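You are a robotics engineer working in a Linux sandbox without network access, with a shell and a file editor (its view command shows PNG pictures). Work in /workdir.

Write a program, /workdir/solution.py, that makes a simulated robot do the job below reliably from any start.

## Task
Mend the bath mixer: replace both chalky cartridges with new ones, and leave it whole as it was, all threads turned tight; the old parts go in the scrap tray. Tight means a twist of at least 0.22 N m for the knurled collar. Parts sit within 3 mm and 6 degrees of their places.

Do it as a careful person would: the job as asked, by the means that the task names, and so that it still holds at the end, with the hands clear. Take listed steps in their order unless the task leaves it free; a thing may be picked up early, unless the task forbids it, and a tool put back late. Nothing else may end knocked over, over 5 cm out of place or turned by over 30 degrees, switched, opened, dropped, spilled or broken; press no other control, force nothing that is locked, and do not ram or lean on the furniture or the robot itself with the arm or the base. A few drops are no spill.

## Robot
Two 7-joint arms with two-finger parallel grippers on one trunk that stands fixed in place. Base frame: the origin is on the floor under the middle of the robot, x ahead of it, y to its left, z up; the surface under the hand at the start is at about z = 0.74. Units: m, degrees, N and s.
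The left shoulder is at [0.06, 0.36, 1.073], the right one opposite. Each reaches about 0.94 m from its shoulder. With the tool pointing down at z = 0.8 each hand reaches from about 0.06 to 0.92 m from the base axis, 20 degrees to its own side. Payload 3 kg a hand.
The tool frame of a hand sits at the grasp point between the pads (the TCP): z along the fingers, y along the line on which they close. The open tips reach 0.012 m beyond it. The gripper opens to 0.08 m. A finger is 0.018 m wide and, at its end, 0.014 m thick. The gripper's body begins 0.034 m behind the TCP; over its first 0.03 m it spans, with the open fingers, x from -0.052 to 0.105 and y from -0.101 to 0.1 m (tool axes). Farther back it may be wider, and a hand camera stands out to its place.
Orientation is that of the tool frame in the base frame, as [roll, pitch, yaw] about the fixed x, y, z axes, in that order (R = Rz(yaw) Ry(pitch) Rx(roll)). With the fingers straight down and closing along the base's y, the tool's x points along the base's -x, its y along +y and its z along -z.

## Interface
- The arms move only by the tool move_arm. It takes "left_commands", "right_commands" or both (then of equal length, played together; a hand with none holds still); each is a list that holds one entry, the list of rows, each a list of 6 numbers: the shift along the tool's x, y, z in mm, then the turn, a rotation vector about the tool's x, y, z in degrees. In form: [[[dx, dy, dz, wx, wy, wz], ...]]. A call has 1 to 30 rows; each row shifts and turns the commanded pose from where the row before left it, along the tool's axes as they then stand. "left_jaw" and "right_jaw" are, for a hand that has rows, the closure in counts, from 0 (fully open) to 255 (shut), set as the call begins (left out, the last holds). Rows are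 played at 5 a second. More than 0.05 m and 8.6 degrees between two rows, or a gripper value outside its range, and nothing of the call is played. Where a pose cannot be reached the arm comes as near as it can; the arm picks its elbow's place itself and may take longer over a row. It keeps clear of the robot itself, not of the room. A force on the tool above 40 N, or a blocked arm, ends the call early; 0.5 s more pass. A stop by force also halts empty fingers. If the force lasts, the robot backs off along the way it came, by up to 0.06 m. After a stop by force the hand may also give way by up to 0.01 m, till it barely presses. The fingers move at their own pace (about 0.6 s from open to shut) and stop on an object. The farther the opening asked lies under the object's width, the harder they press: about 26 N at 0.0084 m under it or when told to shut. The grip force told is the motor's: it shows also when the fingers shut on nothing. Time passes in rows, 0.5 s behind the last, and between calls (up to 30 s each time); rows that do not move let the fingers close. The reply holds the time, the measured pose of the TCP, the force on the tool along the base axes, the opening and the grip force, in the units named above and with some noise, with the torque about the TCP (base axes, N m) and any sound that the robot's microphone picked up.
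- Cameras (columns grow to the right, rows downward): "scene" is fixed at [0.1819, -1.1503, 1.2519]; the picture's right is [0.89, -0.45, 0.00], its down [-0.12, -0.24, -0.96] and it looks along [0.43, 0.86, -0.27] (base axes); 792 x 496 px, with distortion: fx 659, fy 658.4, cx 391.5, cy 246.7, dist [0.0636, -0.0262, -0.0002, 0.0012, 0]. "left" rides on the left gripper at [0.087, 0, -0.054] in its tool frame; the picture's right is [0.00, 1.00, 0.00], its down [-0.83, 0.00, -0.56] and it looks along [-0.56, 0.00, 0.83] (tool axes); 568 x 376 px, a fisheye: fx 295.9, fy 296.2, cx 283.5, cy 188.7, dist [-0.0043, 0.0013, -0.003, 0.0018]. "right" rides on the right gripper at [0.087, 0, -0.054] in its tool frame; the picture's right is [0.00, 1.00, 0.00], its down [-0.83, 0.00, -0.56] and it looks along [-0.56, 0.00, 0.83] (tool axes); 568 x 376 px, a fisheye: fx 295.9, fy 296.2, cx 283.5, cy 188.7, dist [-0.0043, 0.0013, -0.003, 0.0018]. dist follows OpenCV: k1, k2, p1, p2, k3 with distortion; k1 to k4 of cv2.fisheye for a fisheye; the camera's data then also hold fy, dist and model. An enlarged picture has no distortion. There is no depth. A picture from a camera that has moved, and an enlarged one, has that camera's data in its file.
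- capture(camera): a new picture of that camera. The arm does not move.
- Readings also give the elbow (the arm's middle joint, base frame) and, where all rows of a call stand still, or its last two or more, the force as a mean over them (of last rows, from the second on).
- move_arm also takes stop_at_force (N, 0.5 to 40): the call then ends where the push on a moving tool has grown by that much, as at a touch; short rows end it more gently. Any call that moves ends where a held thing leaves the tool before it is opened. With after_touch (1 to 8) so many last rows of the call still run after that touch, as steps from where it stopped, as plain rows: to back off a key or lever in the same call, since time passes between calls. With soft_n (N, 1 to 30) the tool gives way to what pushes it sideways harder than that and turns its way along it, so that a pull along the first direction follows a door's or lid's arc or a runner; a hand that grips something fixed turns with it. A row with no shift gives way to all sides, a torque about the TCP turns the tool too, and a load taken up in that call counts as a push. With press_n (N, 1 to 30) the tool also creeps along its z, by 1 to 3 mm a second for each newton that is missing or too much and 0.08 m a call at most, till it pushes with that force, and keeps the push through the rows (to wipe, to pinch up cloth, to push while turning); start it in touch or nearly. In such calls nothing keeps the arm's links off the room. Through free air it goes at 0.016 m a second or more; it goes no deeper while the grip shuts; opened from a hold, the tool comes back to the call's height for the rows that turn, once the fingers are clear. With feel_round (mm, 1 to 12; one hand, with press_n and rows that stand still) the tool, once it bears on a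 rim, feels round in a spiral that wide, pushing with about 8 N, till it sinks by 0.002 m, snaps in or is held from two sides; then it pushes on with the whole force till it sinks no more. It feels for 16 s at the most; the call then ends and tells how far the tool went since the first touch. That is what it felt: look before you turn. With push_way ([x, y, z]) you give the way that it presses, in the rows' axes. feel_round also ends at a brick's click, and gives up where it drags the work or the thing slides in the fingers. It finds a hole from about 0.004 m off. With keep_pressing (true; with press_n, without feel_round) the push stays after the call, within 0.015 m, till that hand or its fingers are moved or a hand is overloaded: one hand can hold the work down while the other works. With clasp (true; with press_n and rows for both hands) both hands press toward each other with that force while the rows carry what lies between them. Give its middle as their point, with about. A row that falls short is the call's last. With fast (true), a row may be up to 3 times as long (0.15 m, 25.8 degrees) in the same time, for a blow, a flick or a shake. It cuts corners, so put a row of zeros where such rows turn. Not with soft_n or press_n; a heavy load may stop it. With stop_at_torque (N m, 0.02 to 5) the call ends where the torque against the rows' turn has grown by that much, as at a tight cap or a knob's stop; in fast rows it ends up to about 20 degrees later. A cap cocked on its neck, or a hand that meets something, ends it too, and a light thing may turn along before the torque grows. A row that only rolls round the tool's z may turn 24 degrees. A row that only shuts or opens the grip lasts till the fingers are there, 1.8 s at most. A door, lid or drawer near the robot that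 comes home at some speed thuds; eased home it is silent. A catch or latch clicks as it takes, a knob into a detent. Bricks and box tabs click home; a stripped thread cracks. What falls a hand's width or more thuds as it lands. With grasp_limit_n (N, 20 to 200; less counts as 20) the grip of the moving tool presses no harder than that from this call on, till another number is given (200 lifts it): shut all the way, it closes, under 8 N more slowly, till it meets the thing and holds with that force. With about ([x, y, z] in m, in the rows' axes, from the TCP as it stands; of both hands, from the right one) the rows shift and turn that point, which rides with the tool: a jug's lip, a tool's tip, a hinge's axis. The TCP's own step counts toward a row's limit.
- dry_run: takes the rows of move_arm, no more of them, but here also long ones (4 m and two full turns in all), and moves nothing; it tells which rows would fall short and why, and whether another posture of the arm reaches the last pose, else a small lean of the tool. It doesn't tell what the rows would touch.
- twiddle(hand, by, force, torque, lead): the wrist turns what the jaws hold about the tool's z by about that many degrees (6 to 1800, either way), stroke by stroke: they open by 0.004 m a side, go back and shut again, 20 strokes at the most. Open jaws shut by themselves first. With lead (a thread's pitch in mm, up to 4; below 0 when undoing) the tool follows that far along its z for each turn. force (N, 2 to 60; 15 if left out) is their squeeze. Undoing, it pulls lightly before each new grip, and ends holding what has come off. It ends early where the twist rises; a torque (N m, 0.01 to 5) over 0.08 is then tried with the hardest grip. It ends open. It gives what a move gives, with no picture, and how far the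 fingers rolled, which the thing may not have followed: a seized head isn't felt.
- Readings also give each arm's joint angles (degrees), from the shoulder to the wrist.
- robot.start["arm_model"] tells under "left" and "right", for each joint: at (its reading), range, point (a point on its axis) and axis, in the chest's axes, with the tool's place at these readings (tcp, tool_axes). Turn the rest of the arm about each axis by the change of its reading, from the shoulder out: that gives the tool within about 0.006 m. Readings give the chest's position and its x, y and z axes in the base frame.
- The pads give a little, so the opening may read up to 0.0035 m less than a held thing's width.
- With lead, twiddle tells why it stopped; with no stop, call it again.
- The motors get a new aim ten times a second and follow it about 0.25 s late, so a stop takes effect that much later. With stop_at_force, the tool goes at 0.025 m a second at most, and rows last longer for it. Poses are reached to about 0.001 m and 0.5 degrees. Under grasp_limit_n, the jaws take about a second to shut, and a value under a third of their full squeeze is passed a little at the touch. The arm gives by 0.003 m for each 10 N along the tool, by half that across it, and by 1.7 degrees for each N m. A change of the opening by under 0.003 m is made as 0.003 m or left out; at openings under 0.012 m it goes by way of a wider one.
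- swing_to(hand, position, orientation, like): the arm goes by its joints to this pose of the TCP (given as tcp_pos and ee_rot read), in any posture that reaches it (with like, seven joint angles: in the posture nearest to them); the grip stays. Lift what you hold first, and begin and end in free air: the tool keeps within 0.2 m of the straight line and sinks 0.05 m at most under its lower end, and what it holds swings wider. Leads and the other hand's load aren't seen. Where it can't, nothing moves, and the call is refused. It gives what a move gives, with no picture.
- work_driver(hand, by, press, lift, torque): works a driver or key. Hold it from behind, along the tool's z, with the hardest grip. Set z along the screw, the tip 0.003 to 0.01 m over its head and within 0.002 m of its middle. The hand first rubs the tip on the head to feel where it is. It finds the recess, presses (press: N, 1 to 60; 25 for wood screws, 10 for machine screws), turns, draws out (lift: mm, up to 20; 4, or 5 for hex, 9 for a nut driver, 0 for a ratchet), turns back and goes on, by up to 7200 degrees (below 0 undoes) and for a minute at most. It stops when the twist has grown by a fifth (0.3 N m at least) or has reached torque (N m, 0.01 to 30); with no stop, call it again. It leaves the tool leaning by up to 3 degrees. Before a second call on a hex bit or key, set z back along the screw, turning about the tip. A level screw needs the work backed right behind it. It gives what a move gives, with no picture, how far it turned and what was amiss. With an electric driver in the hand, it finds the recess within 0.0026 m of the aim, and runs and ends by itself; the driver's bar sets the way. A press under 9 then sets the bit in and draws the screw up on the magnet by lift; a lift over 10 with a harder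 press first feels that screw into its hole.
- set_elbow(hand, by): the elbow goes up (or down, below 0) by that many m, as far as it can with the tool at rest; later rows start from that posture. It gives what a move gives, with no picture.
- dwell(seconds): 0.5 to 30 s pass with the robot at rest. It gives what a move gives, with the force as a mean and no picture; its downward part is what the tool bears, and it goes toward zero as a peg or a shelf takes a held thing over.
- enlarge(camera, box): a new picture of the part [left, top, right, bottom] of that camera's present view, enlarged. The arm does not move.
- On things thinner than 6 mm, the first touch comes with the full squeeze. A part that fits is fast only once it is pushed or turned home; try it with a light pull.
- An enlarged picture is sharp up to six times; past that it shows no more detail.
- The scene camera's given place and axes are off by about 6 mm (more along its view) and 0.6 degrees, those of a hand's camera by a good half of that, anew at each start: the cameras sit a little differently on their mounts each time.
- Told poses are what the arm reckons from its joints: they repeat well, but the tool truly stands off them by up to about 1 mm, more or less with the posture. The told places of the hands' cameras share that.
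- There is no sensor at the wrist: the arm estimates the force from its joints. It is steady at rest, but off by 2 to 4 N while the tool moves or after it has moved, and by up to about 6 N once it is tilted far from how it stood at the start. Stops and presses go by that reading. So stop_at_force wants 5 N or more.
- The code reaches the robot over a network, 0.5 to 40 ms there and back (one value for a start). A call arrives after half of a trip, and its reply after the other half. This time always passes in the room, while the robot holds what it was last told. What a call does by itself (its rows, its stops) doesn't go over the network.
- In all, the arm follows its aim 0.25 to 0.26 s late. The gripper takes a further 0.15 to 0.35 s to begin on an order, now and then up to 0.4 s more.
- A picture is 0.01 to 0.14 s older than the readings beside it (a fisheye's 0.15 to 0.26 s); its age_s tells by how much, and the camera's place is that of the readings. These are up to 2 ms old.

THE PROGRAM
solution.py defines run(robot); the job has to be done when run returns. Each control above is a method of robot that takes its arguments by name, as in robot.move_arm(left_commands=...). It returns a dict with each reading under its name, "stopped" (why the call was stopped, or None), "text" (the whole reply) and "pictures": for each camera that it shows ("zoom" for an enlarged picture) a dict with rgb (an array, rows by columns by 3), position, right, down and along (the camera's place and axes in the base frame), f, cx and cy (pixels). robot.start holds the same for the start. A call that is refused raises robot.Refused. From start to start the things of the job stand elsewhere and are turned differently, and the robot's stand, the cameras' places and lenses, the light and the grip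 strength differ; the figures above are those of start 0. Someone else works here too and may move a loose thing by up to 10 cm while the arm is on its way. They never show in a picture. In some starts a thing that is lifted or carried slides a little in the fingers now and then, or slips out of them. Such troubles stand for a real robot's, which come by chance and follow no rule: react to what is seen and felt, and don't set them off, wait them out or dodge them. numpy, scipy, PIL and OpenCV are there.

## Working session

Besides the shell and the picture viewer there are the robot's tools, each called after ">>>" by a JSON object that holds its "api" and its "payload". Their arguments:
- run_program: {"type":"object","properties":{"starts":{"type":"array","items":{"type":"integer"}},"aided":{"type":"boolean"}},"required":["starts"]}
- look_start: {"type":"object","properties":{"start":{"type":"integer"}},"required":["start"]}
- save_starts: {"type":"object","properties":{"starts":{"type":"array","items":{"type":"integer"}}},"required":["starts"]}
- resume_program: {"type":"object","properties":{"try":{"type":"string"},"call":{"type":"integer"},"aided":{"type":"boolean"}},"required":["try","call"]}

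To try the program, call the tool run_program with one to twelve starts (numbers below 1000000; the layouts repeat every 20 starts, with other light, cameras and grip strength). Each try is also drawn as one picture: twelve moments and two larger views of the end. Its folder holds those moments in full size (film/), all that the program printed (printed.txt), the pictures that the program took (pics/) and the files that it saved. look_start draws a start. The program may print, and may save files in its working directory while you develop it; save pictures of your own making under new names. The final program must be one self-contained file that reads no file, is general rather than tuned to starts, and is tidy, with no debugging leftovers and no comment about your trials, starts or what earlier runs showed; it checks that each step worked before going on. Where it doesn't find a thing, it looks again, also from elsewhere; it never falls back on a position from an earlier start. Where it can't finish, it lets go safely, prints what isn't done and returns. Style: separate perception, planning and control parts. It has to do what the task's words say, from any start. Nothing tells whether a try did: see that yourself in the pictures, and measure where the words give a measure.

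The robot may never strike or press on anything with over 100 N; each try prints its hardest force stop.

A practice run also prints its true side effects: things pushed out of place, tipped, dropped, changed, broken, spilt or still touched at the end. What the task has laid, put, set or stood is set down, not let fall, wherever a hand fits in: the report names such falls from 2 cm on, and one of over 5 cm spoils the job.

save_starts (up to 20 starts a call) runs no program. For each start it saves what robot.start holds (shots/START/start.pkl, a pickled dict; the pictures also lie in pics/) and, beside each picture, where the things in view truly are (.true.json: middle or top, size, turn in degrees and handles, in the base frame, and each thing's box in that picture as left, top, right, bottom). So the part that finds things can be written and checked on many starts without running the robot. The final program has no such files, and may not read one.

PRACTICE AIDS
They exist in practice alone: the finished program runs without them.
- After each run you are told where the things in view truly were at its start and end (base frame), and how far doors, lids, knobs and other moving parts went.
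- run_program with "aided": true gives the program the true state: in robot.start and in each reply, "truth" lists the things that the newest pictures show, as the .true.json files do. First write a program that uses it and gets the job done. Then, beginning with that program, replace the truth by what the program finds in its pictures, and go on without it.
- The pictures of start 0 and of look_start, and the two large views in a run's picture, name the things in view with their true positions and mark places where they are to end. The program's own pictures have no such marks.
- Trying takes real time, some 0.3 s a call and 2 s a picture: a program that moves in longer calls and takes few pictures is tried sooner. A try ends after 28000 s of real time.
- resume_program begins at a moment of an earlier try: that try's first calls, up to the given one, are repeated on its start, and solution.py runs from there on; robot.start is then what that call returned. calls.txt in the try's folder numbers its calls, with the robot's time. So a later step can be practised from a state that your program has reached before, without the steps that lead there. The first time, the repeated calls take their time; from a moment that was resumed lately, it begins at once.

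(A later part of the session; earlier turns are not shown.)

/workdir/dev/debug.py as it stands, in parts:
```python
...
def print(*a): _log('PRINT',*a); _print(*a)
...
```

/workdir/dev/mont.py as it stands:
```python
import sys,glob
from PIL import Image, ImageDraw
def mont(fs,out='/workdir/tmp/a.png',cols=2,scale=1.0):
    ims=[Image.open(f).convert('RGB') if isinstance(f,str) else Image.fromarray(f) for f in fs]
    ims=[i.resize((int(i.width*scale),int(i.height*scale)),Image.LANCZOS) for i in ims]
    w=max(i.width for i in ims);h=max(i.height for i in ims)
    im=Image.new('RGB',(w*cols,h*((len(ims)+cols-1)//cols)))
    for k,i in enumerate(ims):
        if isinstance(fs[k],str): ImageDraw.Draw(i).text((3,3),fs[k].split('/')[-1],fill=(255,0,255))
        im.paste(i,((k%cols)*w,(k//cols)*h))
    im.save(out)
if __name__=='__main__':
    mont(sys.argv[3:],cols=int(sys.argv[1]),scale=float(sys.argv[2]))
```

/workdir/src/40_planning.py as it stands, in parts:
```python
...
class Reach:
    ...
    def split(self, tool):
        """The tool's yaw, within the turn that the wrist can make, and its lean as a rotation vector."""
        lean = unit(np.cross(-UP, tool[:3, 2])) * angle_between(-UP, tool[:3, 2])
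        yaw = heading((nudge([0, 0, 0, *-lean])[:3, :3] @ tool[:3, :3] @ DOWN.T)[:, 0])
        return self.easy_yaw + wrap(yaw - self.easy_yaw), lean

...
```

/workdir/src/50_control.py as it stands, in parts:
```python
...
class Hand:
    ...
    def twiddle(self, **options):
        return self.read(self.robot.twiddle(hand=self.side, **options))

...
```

```bash
cd /workdir && cut -c1-230 runs/014_start2/log.txt | grep -v "fit_tap\|calibrate\|  mount\|   dry" | sed -n '1,12p;38,90p'; echo; cut -c1-230 runs/014_start7/log.txt | grep -v "fit_tap\|calibrate\|  mount\|   dry" | sed -n '1,12p;38,110p'
```

```text
[5 t6] take_stock ['left']
[7 t6]   fit1 find_mixer  sup 0.61 [0.779  0.0211 0.739 ] tilt 0.2 yaw -0 moved [ 4.4  0.6 -1. ] err  1.7s
[7 t6]   fit2 find_leaflet  sup 0.75 [0.9861 0.0128 0.7397] tilt 0.2 yaw 4 moved [ 1.2  8.3 -0.3] err  0.2s
[8 t6]   fit3 recognise scrap tray sup 0.83 [ 0.6346 -0.2498  0.7373] tilt 0.6 yaw 71 moved [ 4.1 -6.7 -2.7] err [-1.4  0.1 -2.2] 0.6s
[9 t6]   fit4 recognise spares block sup 0.83 [0.7895 0.2924 0.7386] tilt 0.1 yaw 90 moved [ 2.9  3.1 -1.4] err [-0.5  2.4 -1.4] 1.1s
[10 t6]   fit5 recognise new cartridge sup 0.75 [0.6181 0.1292 0.7394] tilt 0.2 yaw 0 moved [ 2.9  1.2 -0.6] err [-0.9  1.2 -0.6] 0.5s
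[11 t6]   fit6 recognise new cartridge sup 0.78 [0.7349 0.2016 0.7396] tilt 0.2 yaw 0 moved [ 5.4  2.5 -0.4] err [-1.2  1.5 -0.4] 0.5s
[11 t6]    lost [] strays [] leaflet True
[11 t6] measure_tap ['hot tap']
[40 t43]   fit15 check_on_tap hot handle sup 0.68 [0.7794 0.0954 0.8459] tilt 0.1 yaw 0 moved [-0.  -0.2 -0. ] err [-0.6  0.5 -0.6] 0.8s
[40 t43] plan ['hot handle']
[41 t43]    -> left [0.7794 0.0955 0.8659] yaw -45 lean 0 0.02 direct
[87 t212] plan ['old hot cartridge']
[88 t212]    -> left [0.7794 0.0957 0.8426] yaw 0 lean 6 0.0425 direct
[92 t217]   fit30 check_on_tap old hot cartridge sup 0.76 [0.7795 0.096  0.8005] tilt 0.2 yaw -0 moved [-0.1  0.1  0.3] err [-0.6  0.9  0.5] 0.6s
[92 t217] pick ['old hot cartridge']
[94 t223]    move_arm left {'stop_at_force': 9} p [0.7789, 0.0957, 0.843] [179.8, 6.0, 179.9] F [-0.6, 0.5, 1.1] T [0.0, 0.05, 0.26] w 0.0423 g 0.1  []
[100 t230]   fit31 check_grip old hot cartridge sup 0.72 [0.781  0.0959 0.8351] tilt 0.5 yaw -0 moved [ 0.6 -0.1 -0.1] err [-0.3 -0.2  0.1] 0.5s
[101 t230] stand ['left', 'old hot cartridge', 'scrap tray']
[105 t238]   fit32 check_grip old hot cartridge sup 0.80 [ 0.6203 -0.2186  0.7607] tilt 0.2 yaw -30 moved [-0.2 -0.3 -0.2] err [-0.8  0.4  0.7] 0.6s
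[107 t241]    move_arm left {'stop_at_force': 5} p [0.6199, -0.2197, 0.7874] [179.8, 5.6, 150.0] F [-0.2, -0.5, 0.5] T [0.17, 0.07, 0.17] w 0.0172 g 28.9 STOP ["stopped in row 5 (left hand): the force on the tool changed by as muc
[108 t241]   fit33 check_grip old hot cartridge sup 0.80 [ 0.62   -0.2203  0.7444] tilt 0.1 yaw -30 moved [-0.3 -0.1 -0.1] err [-0.  -0.3  0.4] 0.5s
[110 t243]   fit34 check_grip old hot cartridge sup 0.78 [ 0.6198 -0.219   0.7647] tilt 0.2 yaw -30 moved [ 0.   0.3 -0.1] err [-0.3 -0.   0.7] 0.6s
[112 t246]    move_arm left {'stop_at_force': 5} p [0.6197, -0.2195, 0.7873] [-179.8, 5.4, 150.5] F [1.1, -0.4, 0.2] T [0.15, 0.08, 0.04] w 0.0172 g 29.1 STOP ["stopped in row 5 (left hand): the force on the tool changed by as muc
[113 t246]   fit35 check_grip old hot cartridge sup 0.81 [ 0.6199 -0.2201  0.7447] tilt 0.3 yaw -30 moved [ 0.3 -0.2  0.4] err [ 0.  -0.   0.7] 0.6s
[115 t248]   fit36 check_grip old hot cartridge sup 0.78 [ 0.6201 -0.2197  0.7647] tilt 0.3 yaw -29 moved [ 0.2  0.3 -0.1] err [0.3 0.4 0.7] 0.6s
[117 t252]    move_arm left {'stop_at_force': 5} p [0.6197, -0.2193, 0.7873] [179.8, 5.7, 150.0] F [-1.2, 0.5, 0.9] T [-0.01, -0.13, 0.17] w 0.0172 g 29.4 STOP ["stopped in row 5 (left hand): the force on the tool changed by as mu
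[118 t252]   fit37 check_grip old hot cartridge sup 0.81 [ 0.62   -0.2193  0.7446] tilt 0.2 yaw -30 moved [-0.5  0.2  0. ] err [-0.   0.6  0.6] 0.5s
[119 t254] PRINT Trying again, as the old hot cartridge does not come to stand.
[120 t254] stand ['left', 'old hot cartridge']
[124 t260]   fit38 check_grip old hot cartridge sup 0.77 [ 0.4808 -0.0007  0.7597] tilt 0.1 yaw -0 moved [ 0.2 -0.  -0.3] err [-0.2  0.4  0.7] 0.6s
[126 t264]    move_arm left {'stop_at_force': 5} p [0.4795, -0.0001, 0.7833] [-179.9, 5.7, -180.0] F [2.0, 0.0, 0.6] T [0.07, 0.37, 0.11] w 0.0172 g 29.1 STOP ["stopped in row 5 (left hand): the force on the tool changed by as muc
[127 t264]   fit39 check_grip old hot cartridge sup 0.76 [ 0.4798 -0.0002  0.7406] tilt 0.2 yaw -0 moved [-0.1 -0.1  0.3] err [-0.1 -0.2  0.6] 0.6s
[127 t264] release ['left', 'old hot cartridge']
[131 t269]   fit40 check old hot cartridge sup 0.76 [ 0.4797 -0.      0.7404] tilt 0.1 yaw -0 moved [-0.2  0.2  0.4] err [-0.4 -0.1  0.4] 0.6s
[131 t269] plan ['old hot cartridge']
[134 t275]    -> right [ 0.4797 -0.      0.7829] yaw -0 lean 0 0.0425 direct
[136 t280] take_stock ['right']
[137 t280]    lost [] strays [] leaflet True
[139 t282]   fit41 check old hot cartridge sup 0.41 [0.483  0.0033 0.7432] tilt 0.5 yaw -0 moved [3.4 3.3 2.8] err [3.3 3.2 3.2] 0.6s
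[143 t286] take_stock ['right']
[145 t286]   fit42 recognise old hot cartridge sup 0.66 [0.4837 0.0038 0.7452] tilt 0.2 yaw -0 moved [1.6 0.8 5.2] err [3.8 3.7 5.2] 0.6s
[145 t286]    lost [] strays [array([ 0.3169, -0.0028])] leaflet True
[145 t286] plan ['old hot cartridge']
[148 t292]    -> left [0.4837 0.0038 0.7877] yaw 0 lean 6 0.0425 direct
[150 t296] take_stock ['left']
[151 t296]    lost [] strays [array([ 0.3169, -0.0028]), array([ 0.3317, -0.22  ]), array([0.3316, 0.2265])] leaflet True
[153 t299]   fit43 check old hot cartridge sup 0.73 [0.4795 0.0003 0.7415] tilt 0.2 yaw -0 moved [-4.2 -3.5 -3.7] err [-0.6  0.3  1.5] 0.6s
[153 t299] pick ['old hot cartridge']
[155 t304]    move_arm left {'stop_at_force': 9} p [0.4794, 0.0006, 0.7838] [-179.7, -6.2, 179.5] F [0.7, -1.9, 0.4] T [0.33, 0.17, 0.16] w 0.042 g 0.0  []
[158 t307]   fit44 check_grip old hot cartridge sup 0.76 [ 0.4801 -0.0006  0.7613] tilt 1.1 yaw -1 moved [ 0.6 -0.5 -0.6] err [ 0.1 -0.   0.3] 0.5s
[159 t307] stand ['left', 'old hot cartridge', 'scrap tray']
[163 t318]   fit45 check_grip old hot cartridge sup 0.78 [ 0.6198 -0.2191  0.7599] tilt 0.2 yaw 91 moved [-0.5  0.3 -0.6] err [-0.1 -0.   0.9] 0.6s
[165 t321]    move_arm left {'stop_at_force': 5} p [0.6204, -0.2215, 0.7882] [179.4, -6.2, -89.5] F [1.1, -2.1, 2.0] T [0.24, 0.17, 0.09] w 0.0172 g 29.1 STOP ["stopped in row 5 (left hand): the force on the tool changed by as muc
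[166 t321]   fit46 check_grip old hot cartridge sup 0.79 [ 0.6199 -0.2203  0.7447] tilt 0.3 yaw 90 moved [-0.3  0.2  0.1] err [0.1 0.7 0.7] 0.6s
[168 t323]   fit47 check_grip old hot cartridge sup 0.78 [ 0.6195 -0.2197  0.7647] tilt 0.2 yaw 90 moved [ 0.1 -0.  -0. ] err [-0.3  0.3  0.7] 0.6s
[170 t326]    move_arm left {'stop_at_force': 5} p [0.6208, -0.2206, 0.7882] [179.8, -5.9, -90.0] F [2.0, -1.2, 1.1] T [0.4, 0.28, 0.31] w 0.0172 g 29.3 STOP ["stopped in row 5 (left hand): the force on the tool changed by as much
[171 t326]   fit48 check_grip old hot cartridge sup 0.79 [ 0.6207 -0.219   0.7447] tilt 0.3 yaw 90 moved [-0.   0.2 -0. ] err [-0.3  0.8  0.7] 0.5s
[173 t328]   fit49 check_grip old hot cartridge sup 0.78 [ 0.6203 -0.2187  0.7651] tilt 0.3 yaw 90 moved [0.2 0.1 0.2] err [0.2 1.1 1.1] 0.6s
[175 t332]    move_arm left {'stop_at_force': 5} p [0.6196, -0.2208, 0.7881] [179.7, -6.5, -90.0] F [0.5, -0.7, 0.3] T [0.36, 0.05, 0.15] w 0.0172 g 29.1 STOP ["stopped in row 5 (left hand): the force on the tool changed by as muc
[176 t332]   fit50 check_grip old hot cartridge sup 0.77 [ 0.6195 -0.2197  0.7447] tilt 0.2 yaw 90 moved [-0.1 -0.2 -0.1] err [0.6 0.3 0.7] 0.5s
[177 t333] PRINT Trying again, as the old hot cartridge does not come to stand.
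[178 t333] stand ['left', 'old hot cartridge']
[182 t341]   fit51 check_grip old hot cartridge sup 0.76 [ 0.48   -0.0005  0.7593] tilt 0.2 yaw 0 moved [-0.1 -0.   0.1] err [-0.   0.6  0.3] 0.6s
[184 t344]    move_arm left {'stop_at_force': 5} p [0.4792, 0.0, 0.784] [-179.9, -6.4, 179.6] F [0.6, -0.9, 0.6] T [0.17, 0.08, 0.12] w 0.0172 g 28.8 STOP ["stopped in row 6 (left hand): the force on the tool changed by as much as

[5 t7] take_stock ['left']
[7 t7]   fit1 find_mixer  sup 0.64 [0.6842 0.1218 0.7379] tilt 0.1 yaw 0 moved [ 4.1  2.2 -2.1] err  1.8s
[7 t7]   fit2 find_leaflet  sup 0.74 [0.899  0.0498 0.7398] tilt 0.2 yaw 1 moved [ 1.5 -4.9 -0.2] err  0.2s
[8 t7]   fit3 recognise scrap tray sup 0.78 [ 0.6133 -0.0914  0.7367] tilt 0.7 yaw 84 moved [ 3.8 -4.  -3.3] err [ 4.4  1.4 -2.8] 0.9s
[9 t7]   fit4 recognise spares block sup 0.83 [0.6943 0.3928 0.7379] tilt 0.3 yaw 90 moved [ 2.8  6.  -2.1] err  0.9s
[10 t7]   fit5 recognise new cartridge sup 0.68 [0.5777 0.1578 0.7384] tilt 0.3 yaw 0 moved [ 3.2  1.9 -1.6] err [ 3.6  1.6 -1.6] 0.5s
[11 t7]   fit6 recognise new cartridge sup 0.78 [0.7843 0.0929 0.7382] tilt 0.3 yaw 0 moved [ 8.3  0.2 -1.8] err [ 4.1  1.8 -1.8] 0.5s
[11 t7]    lost [] strays [] leaflet True
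[11 t7] measure_tap ['hot tap']
[40 t44]   fit15 check_on_tap hot handle sup 0.69 [0.6802 0.1957 0.8459] tilt 0.2 yaw 0 moved [ 0.1 -0.3 -0.1] err [ 0.2  0.7 -0.6] 0.8s
[40 t44] plan ['hot handle']
[41 t44]    -> left [0.6802 0.1958 0.8659] yaw -45 lean 0 0.02 direct
[87 t299]   fit28 check hot collar sup 0.73 [0.4594 0.1606 0.7392] tilt 0.2 yaw 75 moved [-1.1  0.  -0.8] err [ 0.4  0.6 -1.3] 0.6s
[87 t299] plan ['old hot cartridge']
[88 t299]    -> left [0.6802 0.196  0.8425] yaw 0 lean 0 0.0425 direct
[92 t304]   fit30 check_on_tap old hot cartridge sup 0.77 [0.6796 0.1958 0.8004] tilt 0.2 yaw 0 moved [-0.1 -0.   0.3] err [-0.5  0.8  0.4] 0.7s
[92 t304] pick ['old hot cartridge']
[94 t310]    move_arm left {'stop_at_force': 9} p [0.6791, 0.1964, 0.8427] [-179.8, -0.3, -179.9] F [-2.7, 0.4, 1.9] T [0.05, -0.27, 0.04] w 0.0415 g 0.0  []
[102 t320]   fit31 check_grip old hot cartridge sup 0.72 [0.6813 0.1962 0.8356] tilt 1.1 yaw -0 moved [ 1.6 -0.1 -0.9] err [0.7 0.3 0.6] 0.7s
[103 t320] stand ['left', 'old hot cartridge', 'scrap tray']
[107 t327]   fit32 check_grip old hot cartridge sup 0.75 [ 0.6101 -0.1145  0.7604] tilt 0.1 yaw -0 moved [-0.4 -0.2  0. ] err [0.1 0.6 0.4] 0.6s
[109 t330]    move_arm left {'stop_at_force': 5} p [0.611, -0.1163, 0.7884] [179.5, -1.5, -179.5] F [-2.2, -0.3, 0.9] T [0.0, -0.32, -0.02] w 0.0173 g 29.2 STOP ["stopped in row 5 (left hand): the force on the tool changed by as m
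[110 t330]   fit33 check_grip old hot cartridge sup 0.75 [ 0.6118 -0.1157  0.7446] tilt 0.5 yaw 0 moved [ 0.3 -0.1  0.3] err [-0.2 -0.   0.6] 0.6s
[112 t332]   fit34 check_grip old hot cartridge sup 0.72 [ 0.6107 -0.1149  0.7643] tilt 0.6 yaw 0 moved [-0.2  0.  -0.2] err [-0.2  0.8  0.3] 0.6s
[114 t335]    move_arm left {'stop_at_force': 5} p [0.611, -0.1165, 0.7885] [179.9, -1.4, -179.5] F [-2.6, 0.9, 1.4] T [-0.07, -0.13, -0.07] w 0.0173 g 29.0 STOP ["stopped in row 5 (left hand): the force on the tool changed by as 
[115 t335]   fit35 check_grip old hot cartridge sup 0.73 [ 0.6116 -0.116   0.7447] tilt 0.1 yaw 0 moved [-0.1  0.2  0.1] err [0.6 0.9 0.7] 0.6s
[117 t337]   fit36 check_grip old hot cartridge sup 0.72 [ 0.6104 -0.1154  0.7642] tilt 0.2 yaw 0 moved [ 0.1  0.  -0.3] err [0.5 0.5 0.2] 0.6s
[119 t340]    move_arm left {'stop_at_force': 5} p [0.6104, -0.1162, 0.7886] [-179.8, -0.9, 180.0] F [-3.2, 0.4, 1.9] T [-0.03, -0.32, -0.07] w 0.0173 g 28.9 STOP ["stopped in row 5 (left hand): the force on the tool changed by as
[120 t340]   fit37 check_grip old hot cartridge sup 0.72 [ 0.6115 -0.1159  0.7443] tilt 0.5 yaw -0 moved [ 0.1  0.  -0.2] err [0.3 0.2 0.3] 0.6s
[121 t342] PRINT Trying again, as the old hot cartridge does not come to stand.
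[122 t342] stand ['left', 'old hot cartridge']
[126 t349]   fit38 check_grip old hot cartridge sup 0.75 [ 0.4603 -0.001   0.7602] tilt 0.0 yaw 0 moved [-0.1 -0.1  0.5] err [0.3 1.  0.2] 0.6s
[128 t352]    move_arm left {'stop_at_force': 5} p [0.459, 0.0001, 0.7843] [-180.0, -1.3, -179.5] F [-2.1, 1.9, 1.5] T [-0.27, -0.22, 0.01] w 0.0173 g 28.8 STOP ["stopped in row 5 (left hand): the force on the tool changed by as m
[129 t352]   fit39 check_grip old hot cartridge sup 0.76 [0.4597 0.0004 0.7403] tilt 0.1 yaw 0 moved [ 0.  -0.1 -0.2] err [-0.2  0.4  0.3] 0.6s
[129 t352] release ['left', 'old hot cartridge']
[133 t357]   fit40 check old hot cartridge sup 0.77 [0.4595 0.0003 0.7404] tilt 0.1 yaw 0 moved [-0.2 -0.1  0.4] err [0.4 0.3 0.4] 0.7s
[133 t357] plan ['old hot cartridge']
[134 t357]    -> left [0.4595 0.0003 0.7829] yaw 0 lean 0 0.0425 direct
[135 t360] take_stock ['left']
[136 t360]    lost [] strays [] leaflet True
[138 t363]   fit41 check old hot cartridge sup 0.78 [ 0.4591 -0.0004  0.7399] tilt 0.1 yaw 0 moved [-0.4 -0.7 -0.5] err [ 0.  -0.4 -0.1] 0.7s
[138 t363] pick ['old hot cartridge']
[140 t368]    move_arm left {'stop_at_force': 9} p [0.4595, -0.0002, 0.7831] [-180.0, -0.1, -180.0] F [-2.4, 0.6, 2.9] T [-0.07, -0.22, 0.02] w 0.0422 g 0.2  []
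[144 t373]   fit42 check_grip old hot cartridge sup 0.77 [0.4597 0.0004 0.7604] tilt 0.9 yaw 0 moved [0.7 0.8 0.7] err [0.6 0.8 0.4] 0.6s
[145 t373] stand ['left', 'old hot cartridge', 'scrap tray']
[149 t380]   fit43 check_grip old hot cartridge sup 0.75 [ 0.6119 -0.116   0.761 ] tilt 0.2 yaw -0 moved [-0.2  0.1 -0.2] err [0.8 0.1 0. ] 0.6s
[151 t383]    move_arm left {'stop_at_force': 5} p [0.6107, -0.1161, 0.7861] [-179.0, 0.0, 179.9] F [-0.6, 0.7, 1.3] T [-0.15, 0.0, 0.05] w 0.0173 g 29.1 STOP ["stopped in row 4 (left hand): the force on the tool changed by as muc
[152 t383]   fit44 check_grip old hot cartridge sup 0.75 [ 0.6119 -0.1156  0.7443] tilt 0.1 yaw 0 moved [0.2 0.2 0.2] err [0.9 0.4 0.3] 0.5s
[154 t385]   fit45 check_grip old hot cartridge sup 0.72 [ 0.6106 -0.1153  0.7644] tilt 0.1 yaw 0 moved [-0.2 -0.  -0.2] err [0.7 0.8 0.4] 0.6s
[156 t388]    move_arm left {'stop_at_force': 5} p [0.6105, -0.1159, 0.7863] [-179.0, 0.0, 179.9] F [-2.2, 0.6, 1.7] T [-0.1, -0.27, 0.05] w 0.0173 g 29.0 STOP ["stopped in row 5 (left hand): the force on the tool changed by as mu
[157 t388]   fit46 check_grip old hot cartridge sup 0.77 [ 0.6118 -0.1159  0.7445] tilt 0.2 yaw 0 moved [ 0.3 -0.4  0.3] err [0.8 0.2 0.5] 0.6s
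[159 t390]   fit47 check_grip old hot cartridge sup 0.74 [ 0.6113 -0.1154  0.7648] tilt 0.2 yaw 0 moved [-0.1  0.4 -0.2] err [0.4 0.6 0.8] 0.6s
[161 t394]    move_arm left {'stop_at_force': 5} p [0.6102, -0.1159, 0.7862] [-179.0, 0.0, 179.4] F [-3.2, 3.3, 0.3] T [-0.4, -0.33, 0.09] w 0.0173 g 28.7 STOP ["stopped in row 4 (left hand): the force on the tool changed by as mu
[162 t394]   fit48 check_grip old hot cartridge sup 0.77 [ 0.6113 -0.1157  0.7445] tilt 0.1 yaw -0 moved [-0.1 -0.1  0.2] err [0.3 0.4 0.5] 0.6s
[163 t395] PRINT Trying again, as the old hot cartridge does not come to stand.
[164 t395] stand ['left', 'old hot cartridge']
[168 t402]   fit49 check_grip old hot cartridge sup 0.77 [ 0.4601 -0.0002  0.7592] tilt 0.3 yaw -0 moved [ 0.1 -0.4 -0.2] err [ 0.1 -0.   0.2] 0.6s
[170 t405]    move_arm left {'stop_at_force': 5} p [0.4589, -0.0, 0.7823] [-179.4, -0.1, 179.9] F [-1.5, 0.8, 1.6] T [0.02, -0.22, 0.03] w 0.0173 g 28.9 STOP ["stopped in row 7 (left hand): the force on the tool changed by as much
[171 t405]   fit50 check_grip old hot cartridge sup 0.75 [0.4595 0.0003 0.7404] tilt 0.3 yaw 0 moved [-0.6  0.2 -0. ] err [-0.4  0.2  0.4] 0.6s
[171 t405] release ['left', 'old hot cartridge']
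[175 t411]   fit51 check old hot cartridge sup 0.77 [0.4594 0.0002 0.7403] tilt 0.1 yaw 0 moved [-0.  -0.2  0.3] err [0.4 0.2 0.3] 0.7s
[175 t411] plan ['old hot cartridge']
[176 t411]    -> left [0.4594 0.0002 0.7828] yaw 0 lean 0 0.0425 direct
[177 t414] take_stock ['left']
[178 t414]    lost [] strays [] leaflet True
[180 t417]   fit52 check old hot cartridge sup 0.77 [0.4593 0.0004 0.7404] tilt 0.1 yaw 0 moved [-0.1  0.2  0.1] err [0.3 0.4 0.4] 0.7s
[180 t417] pick ['old hot cartridge']
[182 t422]    move_arm left {'stop_at_force': 9} p [0.4595, -0.0005, 0.7823] [-179.8, -0.2, 179.9] F [-2.5, 1.2, 2.0] T [-0.08, -0.25, -0.08] w 0.0422 g 0.0  []
[187 t427]   fit53 check_grip old hot cartridge sup 0.75 [0.46   0.0002 0.7603] tilt 0.8 yaw 0 moved [ 0.1  0.  -0.1] err [0.  0.7 0.3] 0.6s
[188 t427] stand ['left', 'old hot cartridge', 'scrap tray']
[192 t434]   fit54 check_grip old hot cartridge sup 0.74 [ 0.6117 -0.1152  0.7617] tilt 0.2 yaw 0 moved [ 0.2 -0.4  0. ] err [0.5 0.8 0.7] 0.6s
[194 t438]    move_arm left {'stop_at_force': 5} p [0.6105, -0.1155, 0.7872] [179.2, 0.0, 179.5] F [-2.7, 1.5, 1.2] T [-0.23, -0.3, 0.04] w 0.0173 g 28.8 STOP ["stopped in row 4 (left hand): the force on the tool changed by as muc
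[195 t438]   fit55 check_grip old hot cartridge sup 0.75 [ 0.6115 -0.1148  0.7445] tilt 0.3 yaw -0 moved [0.2 0.5 0.2] err [0.4 1.1 0.5] 0.5s
[197 t439]   fit56 check_grip old hot cartridge sup 0.73 [ 0.6111 -0.1148  0.764 ] tilt 0.2 yaw -0 moved [-0.4 -0.2 -0.3] err [0.2 0.1 0. ] 0.6s
[199 t443]    move_arm left {'stop_at_force': 5} p [0.6108, -0.1157, 0.7871] [179.3, -0.5, -180.0] F [-3.3, 0.0, 1.0] T [0.03, -0.33, -0.07] w 0.0173 g 29.1 STOP ["stopped in row 5 (left hand): the force on the tool changed by as 
[200 t443]   fit57 check_grip old hot cartridge sup 0.76 [ 0.6108 -0.1154  0.7445] tilt 0.3 yaw 0 moved [-0.2 -0.2  0.4] err [-0.   0.5  0.5] 0.6s
[202 t444]   fit58 check_grip old hot cartridge sup 0.73 [ 0.6102 -0.1155  0.7644] tilt 0.5 yaw 0 moved [ 0.2  0.2 -0.1] err [0.4 0.4 0.4] 0.6s
[204 t448]    move_arm left {'stop_at_force': 5} p [0.6108, -0.1154, 0.7871] [179.6, 0.0, 179.5] F [-1.8, 0.1, 0.9] T [0.03, -0.15, 0.04] w 0.0173 g 29.0 STOP ["stopped in row 5 (left hand): the force on the tool changed by as muc
[205 t448]   fit59 check_grip old hot cartridge sup 0.75 [ 0.6112 -0.1154  0.7444] tilt 0.2 yaw -0 moved [-0.2 -0.3 -0.1] err [0.1 0.6 0.4] 0.5s
[206 t450] PRINT Trying again, as the old hot cartridge does not come to stand.
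[207 t450] stand ['left', 'old hot cartridge']
[211 t456]   fit60 check_grip old hot cartridge sup 0.76 [ 0.4596 -0.0001  0.7598] tilt 0.4 yaw 0 moved [ 0.2  0.5 -0.2] err [ 0.7  1.1 -0.2] 0.6s
[213 t459]    move_arm left {'stop_at_force': 5} p [0.4596, -0.0003, 0.7831] [179.3, 0.0, 179.8] F [-1.9, 0.5, 1.7] T [-0.14, -0.25, 0.01] w 0.0173 g 29.4 STOP ["stopped in row 6 (left hand): the force on the tool changed by as mu
[214 t459]   fit61 check_grip old hot cartridge sup 0.76 [0.4601 0.0002 0.7402] tilt 0.4 yaw -0 moved [-0.2 -0.3 -0. ] err [0.1 0.9 0.2] 0.6s
[214 t459] release ['left', 'old hot cartridge']
```

```bash
cd /workdir && cut -c1-330 runs/014_start7/log.txt | grep -v "fit_tap\|calibrate\|  mount\|   dry" | sed -n '22,37p;111,140p'; ls runs/014_start2/pics/*_left.png runs/014_start2/pics/*_right.png; python3 dev/mont.py 2 1.2 runs/014_start2/pics/1[345]*_{left,right}.png
```

```text
[62 t77]   fit21 check hot handle sup 0.65 [0.4798 0.2801 0.7397] tilt 0.2 yaw 45 moved [-0.1  0.2 -0.3] err [ 0.8  0.1 -0.8] 0.8s
[62 t77] plan ['hot collar']
[63 t77]    -> left [0.6801 0.1958 0.8322] yaw -75 lean 0 0.013000000000000001 direct
[67 t83]   fit23 check_on_tap hot collar sup 0.77 [0.6802 0.1958 0.8117] tilt 0.3 yaw 0 moved [-0.  -0.2 -0.3] err [0.2 0.8 0.2] 0.6s
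[67 t83] pick ['hot collar']
[69 t89]    move_arm left {'stop_at_force': 9} p [0.6803, 0.1959, 0.8326] [179.9, -0.1, 104.9] F [-2.9, 1.3, 1.6] T [-0.14, -0.35, 0.01] w 0.0646 g 0.0  []
[71 t143]    twiddle left {'by': -720, 'force': 40, 'lead': -2.0, 'torque': 1.5} p [0.6804, 0.1953, 0.8373] [-179.5, -0.3, -74.6] F [-3.0, 0.8, 2.4] T [-0.05, -0.32, -0.18] w 0.0585 g 0.0  ['fingers rolled: -720.0', 'strokes: 5']
[72 t207]    twiddle left {'by': -720, 'force': 40, 'lead': -2.0, 'torque': 1.5} p [0.6797, 0.1969, 0.8415] [-180.0, -0.2, -74.3] F [-2.9, -0.9, -0.2] T [0.17, -0.36, -0.01] w 0.0585 g 0.0  ['fingers rolled: -720.0', 'strokes: 5']
[73 t278]    twiddle left {'by': -720, 'force': 40, 'lead': -2.0, 'torque': 1.5} p [0.6795, 0.1963, 0.8516] [-179.9, -0.1, -73.2] F [-1.8, -0.2, -0.7] T [0.01, -0.2, -0.03] w 0.0388 g 29.3 STOP ['fingers rolled: -720.0', 'strokes: 7', 'stopped: it has come off its thread and is still held']
[75 t281]   fit24 check_grip hot collar sup 0.41 [0.6805 0.1951 0.8721] tilt 1.2 yaw -178 moved [ 0.7 -1.6 -4. ] err [ 0.5 -1.1  2.6] 0.7s
[75 t281]   fit25 check_grip hot collar sup 0.73 [0.6798 0.1969 0.8688] tilt 1.1 yaw -178 moved [ 0.1  0.3 -7.3] err [-0.2  1.1 -0.7] 1.5s
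[76 t281] stand ['left', 'hot collar']
[80 t290]   fit26 check_grip hot collar sup 0.74 [0.4607 0.1604 0.7599] tilt 0.0 yaw 75 moved [-0.1  0.5 -0.1] err [ 0.7  0.4 -0.6] 0.7s
[82 t294]    move_arm left {'stop_at_force': 5} p [0.4602, 0.1605, 0.7677] [-179.8, 1.0, 179.9] F [-1.9, 0.9, 1.7] T [-0.11, -0.23, -0.03] w 0.0388 g 28.2 STOP ["stopped in row 6 (left hand): the force on the tool changed by as much as was asked; the commanded pose now lies on the row's line, as far along as the tool got"]
[83 t294]   fit27 check_grip hot collar sup 0.77 [0.4604 0.1606 0.7398] tilt 0.2 yaw 75 moved [-0.5 -0.2  0.4] err [ 0.4  0.6 -0.7] 0.7s
[83 t294] release ['left', 'hot collar']
[218 t464]   fit62 check old hot cartridge sup 0.77 [ 0.4597 -0.0001  0.7404] tilt 0.1 yaw -0 moved [-0.3 -0.2  0.4] err [-0.3 -0.   0.4] 0.6s
[218 t464] plan ['old hot cartridge']
[221 t470]    -> right [ 0.4597 -0.0001  0.7829] yaw 0 lean 0 0.0425 direct
[223 t475] take_stock ['right']
[224 t475]    lost [] strays [] leaflet True
[226 t478]   fit63 check old hot cartridge sup 0.76 [0.4597 0.0009 0.7402] tilt 0.1 yaw -0 moved [-0.   1.  -0.2] err [-0.3  0.9  0.2] 0.6s
[226 t478] pick ['old hot cartridge']
[228 t483]    move_arm right {'stop_at_force': 9} p [0.46, 0.0012, 0.7833] [-180.0, 0.0, 180.0] F [0.5, 0.3, -0.1] T [0.05, 0.11, -0.15] w 0.0422 g 0.1  []
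[234 t489]   fit64 check_grip old hot cartridge sup 0.34 [0.4617 0.0009 0.7583] tilt 1.2 yaw 1 moved [ 2.1  0.9 -2.1] err [ 2.3  0.6 -1.7] 0.6s
[234 t489]   fit65 check_grip old hot cartridge sup 0.28 [ 0.4893 -0.0004  0.7541] tilt 36.2 yaw -0 moved [  4.7  -0.4 -14.2] err  1.2s
[234 t489] PRINT Trying again, as the old hot cartridge does not show in the fingers.
[234 t489] PRINT Giving up, as the old hot cartridge did not get to its place.
[236 t496] end cpu 58.149217113 real 486.15895318984985
runs/014_start2/pics/000_left.png
runs/014_start2/pics/000_right.png
runs/014_start2/pics/007_left.png
runs/014_start2/pics/159_right.png
runs/014_start2/pics/167_right.png
runs/014_start2/pics/174_left.png
runs/014_start2/pics/219_left.pngTraceback (most recent call last):
  File "/workdir/dev/mont.py", line 13, in <module>
    mont(sys.argv[3:],cols=int(sys.argv[1]),scale=float(sys.argv[2]))
    ~~~~^^^^^^^^^^^^^^^^^^^^^^^^^^^^^^^^^^^^^^^^^^^^^^^^^^^^^^^^^^^^^
  File "/workdir/dev/mont.py", line 4, in mont
    ims=[Image.open(f).convert('RGB') if isinstance(f,str) else Image.fromarray(f) for f in fs]
         ~~~~~~~~~~^^^
    fp = builtins.open(filename, "rb")
FileNotFoundError: [Errno 2] No such file or directory: 'runs/014_start2/pics/1[345]*_left.png'
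```

View /workdir/tmp/a.png

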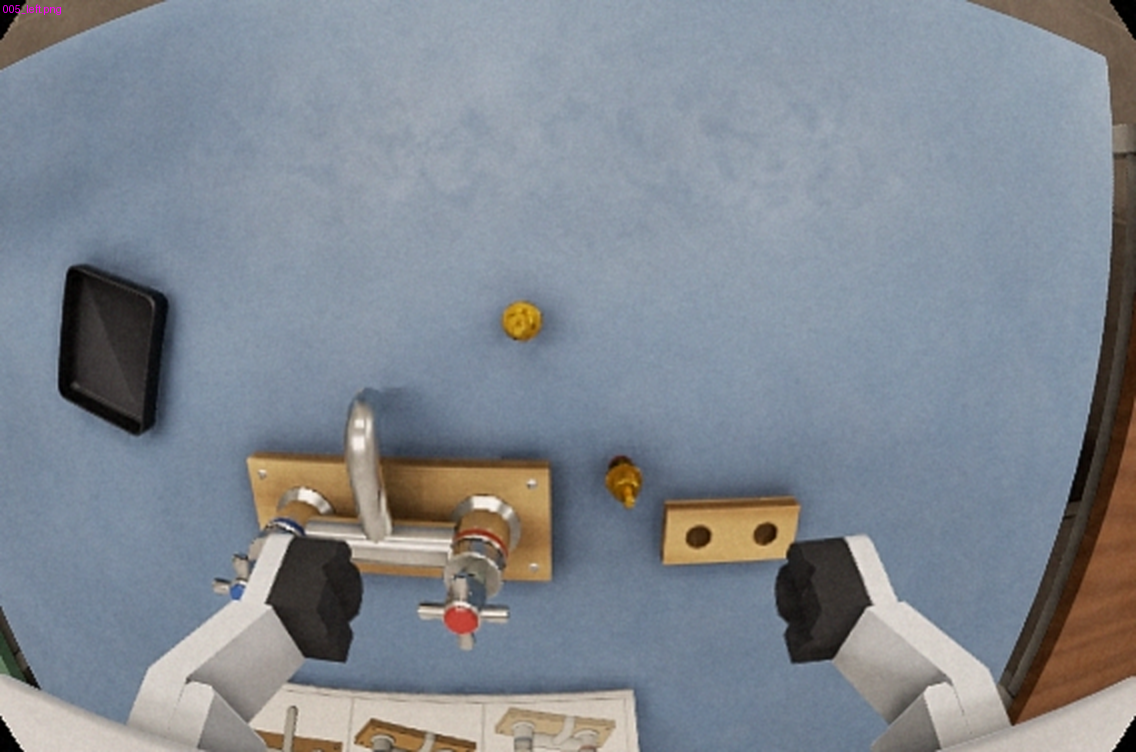

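```bash
cd /workdir && python3 dev/mont.py 2 1.2 runs/014_start2/pics/159_right.png runs/014_start2/pics/167_right.png runs/014_start2/pics/174_left.png runs/014_start7/fit025.jpg; sed -n 66,76p runs/014_start7/calls.txt
```

```text
66 82.7 s move_arm
67 82.7 s enlarge
68 85.7 s move_arm
69 88.8 s move_arm
70 90.9 s move_arm
71 143.2 s twiddle
72 206.6 s twiddle
73 278.1 s twiddle
74 280.8 s move_arm
75 280.8 s enlarge
76 283.1 s dry_run
```

View /workdir/tmp/a.png

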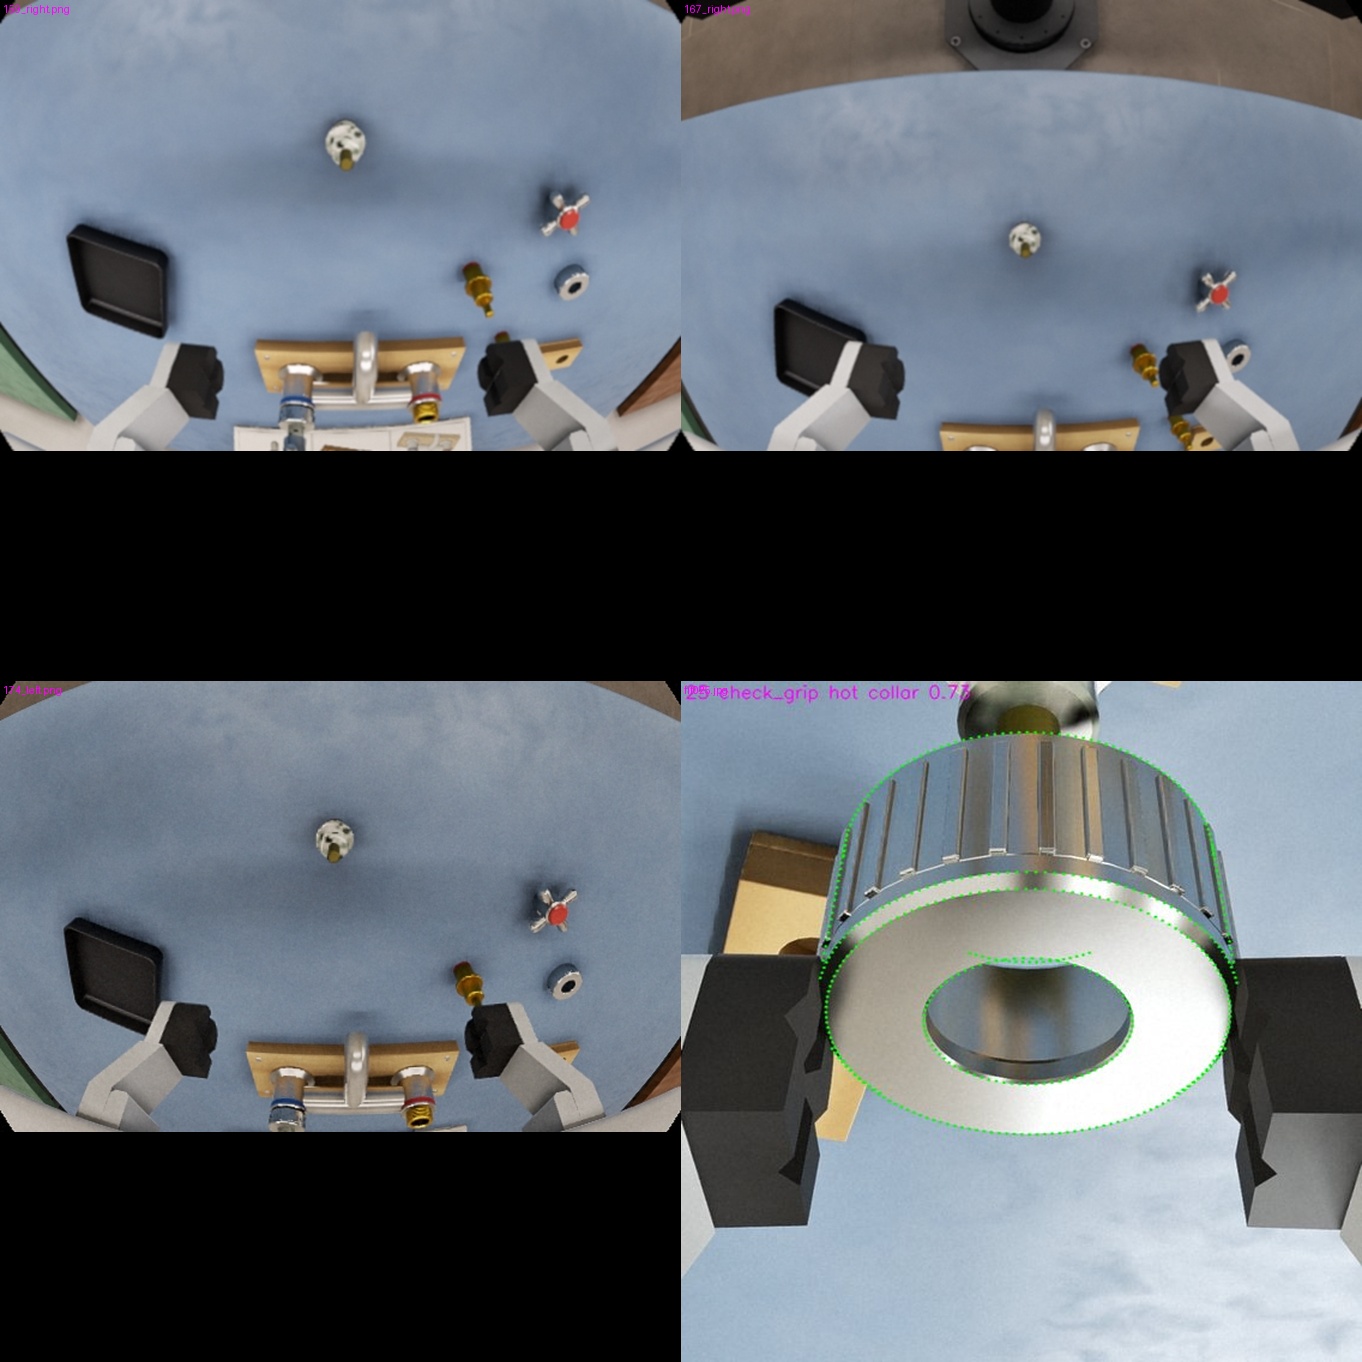

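```bash
cd /workdir && cat > solution.py <<'EOF'
import numpy as np
def show(robot, tag, rep):
    c=robot.capture(camera='left')
    tr=[x for x in c['truth'] if 'collar' in x['name'] and abs(x['centre'][1]-0.195)<0.02]
    extra=[l for l in rep['text'].split('\n') if not l.startswith(("left_","right_","chest","t:")) and "joints allow" not in l]
    print(tag, rep['t'], rep['left_tcp_pos'], rep['left_ee_rot'][2], 'F',rep['left_ft_force'],'T',rep['left_wrist_torque'][2],'w',rep['left_gripper_width'],[(x['centre'][2],x.get('turn')) for x in tr], extra)
    return tr
def run(robot):
    print(show(robot,'start',robot.start))
    for i in range(8):
        rep=robot.twiddle(hand='left',by=-240,force=40,lead=-2.0,torque=1.5)
        show(robot,i,rep)
        if 'come off' in rep['text']: break
EOF
```

```text
(no output)
```

>>> {"api": "resume_program", "payload": {"try": "014_start7", "call": 70, "aided": true}}

```text
start 7: the program ran to its end; ended at 199 s after 11 calls; force stops 0; side effects: mixer collar hot is still touched; picture: runs/015_start7/film.png
truly, at the start (base frame, m): brass cartridge middle [0.78, 0.091, 0.772], turned 80.0 degrees; hot tap handle middle [0.68, 0.195, 0.863], turned -90.0 degrees; brass cartridge middle [0.574, 0.156, 0.772], turned 94.0 degrees; cold tap handle middle [0.68, 0.045, 0.863], turned -90.0 degrees; knurled collar middle [0.68, 0.195, 0.821], turned -90.0 degrees; knurled collar middle [0.68, 0.045, 0.821], turned -90.0 degrees; chalky cartridge middle [0.68, 0.195, 0.832], turned -90.0 degrees; chalky cartridge middle [0.68, 0.045, 0.832], turned -90.0 degrees; scrap tray top [0.609, -0.093, 0.744], turned -96.0 degrees; scrap tray middle [0.609, -0.093, 0.752], turned -96.0 degrees; spares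 block middle [0.69, 0.39, 0.749], turned -90.0 degrees
truly, at the end (base frame, m): brass cartridge middle [0.78, 0.091, 0.772], turned 80.0 degrees; hot tap handle middle [0.479, 0.28, 0.757], turned -45.0 degrees; brass cartridge middle [0.574, 0.156, 0.772], turned 94.0 degrees; cold tap handle middle [0.68, 0.045, 0.863], turned -90.0 degrees; knurled collar middle [0.68, 0.196, 0.833], turned -79.0 degrees; knurled collar middle [0.68, 0.045, 0.821], turned -90.0 degrees; chalky cartridge middle [0.68, 0.195, 0.832], turned -90.0 degrees; chalky cartridge middle [0.68, 0.045, 0.832], turned -90.0 degrees; scrap tray top [0.609, -0.093, 0.744], turned -96.0 degrees; spares block middle [0.69, 0.39, 0.749], turned -90.0 degrees; scrap tray middle [0.609, -0.093, 0.752], turned -96.0 degrees; leaflet middle [0.991, 0.05, 0.873], turned -90.0 degrees
start 90.9 [0.6802, 0.1959, 0.8327] 104.9 F [-3.1, 1.7, 1.4] T 0.02 w 0.0384 [(0.821, None)] []
[{'name': 'knurled collar', 'centre': [0.68, 0.195, 0.821], 'size': [0.04, 0.04, 0.019], 'yaw': -90.0, 'tilt': 0, 'foot_top_z': [0.812, 0.831]}]
0 114.0 [0.68, 0.1956, 0.834] 165.0 F [-2.7, 1.0, 1.9] T 0.01 w 0.0585 [(0.823, None)] ['fingers rolled: -240.0', 'strokes: 3']
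1 138.0 [0.6795, 0.195, 0.8355] -134.3 F [-0.5, 0.4, 1.6] T 0.0 w 0.0585 [(0.824, None)] ['fingers rolled: -240.0', 'strokes: 3']
2 158.5 [0.6798, 0.196, 0.8364] -74.2 F [-1.4, 1.7, 2.0] T -0.07 w 0.0585 [(0.825, None)] ['fingers rolled: -240.0', 'strokes: 2']
3 191.0 [0.6795, 0.1956, 0.8379] 165.8 F [-2.0, 0.0, 1.1] T 0.0 w 0.0585 [(0.827, None)] ['fingers rolled: -240.0', 'strokes: 3']
4 199.2 [0.68, 0.1955, 0.8436] -64.2 F [-0.9, 0.3, 0.3] T -0.04 w 0.0384 [(0.833, None)] ['fingers rolled: -130.0', 'strokes: 2', 'stopped: it has come off its thread and is still held']
```

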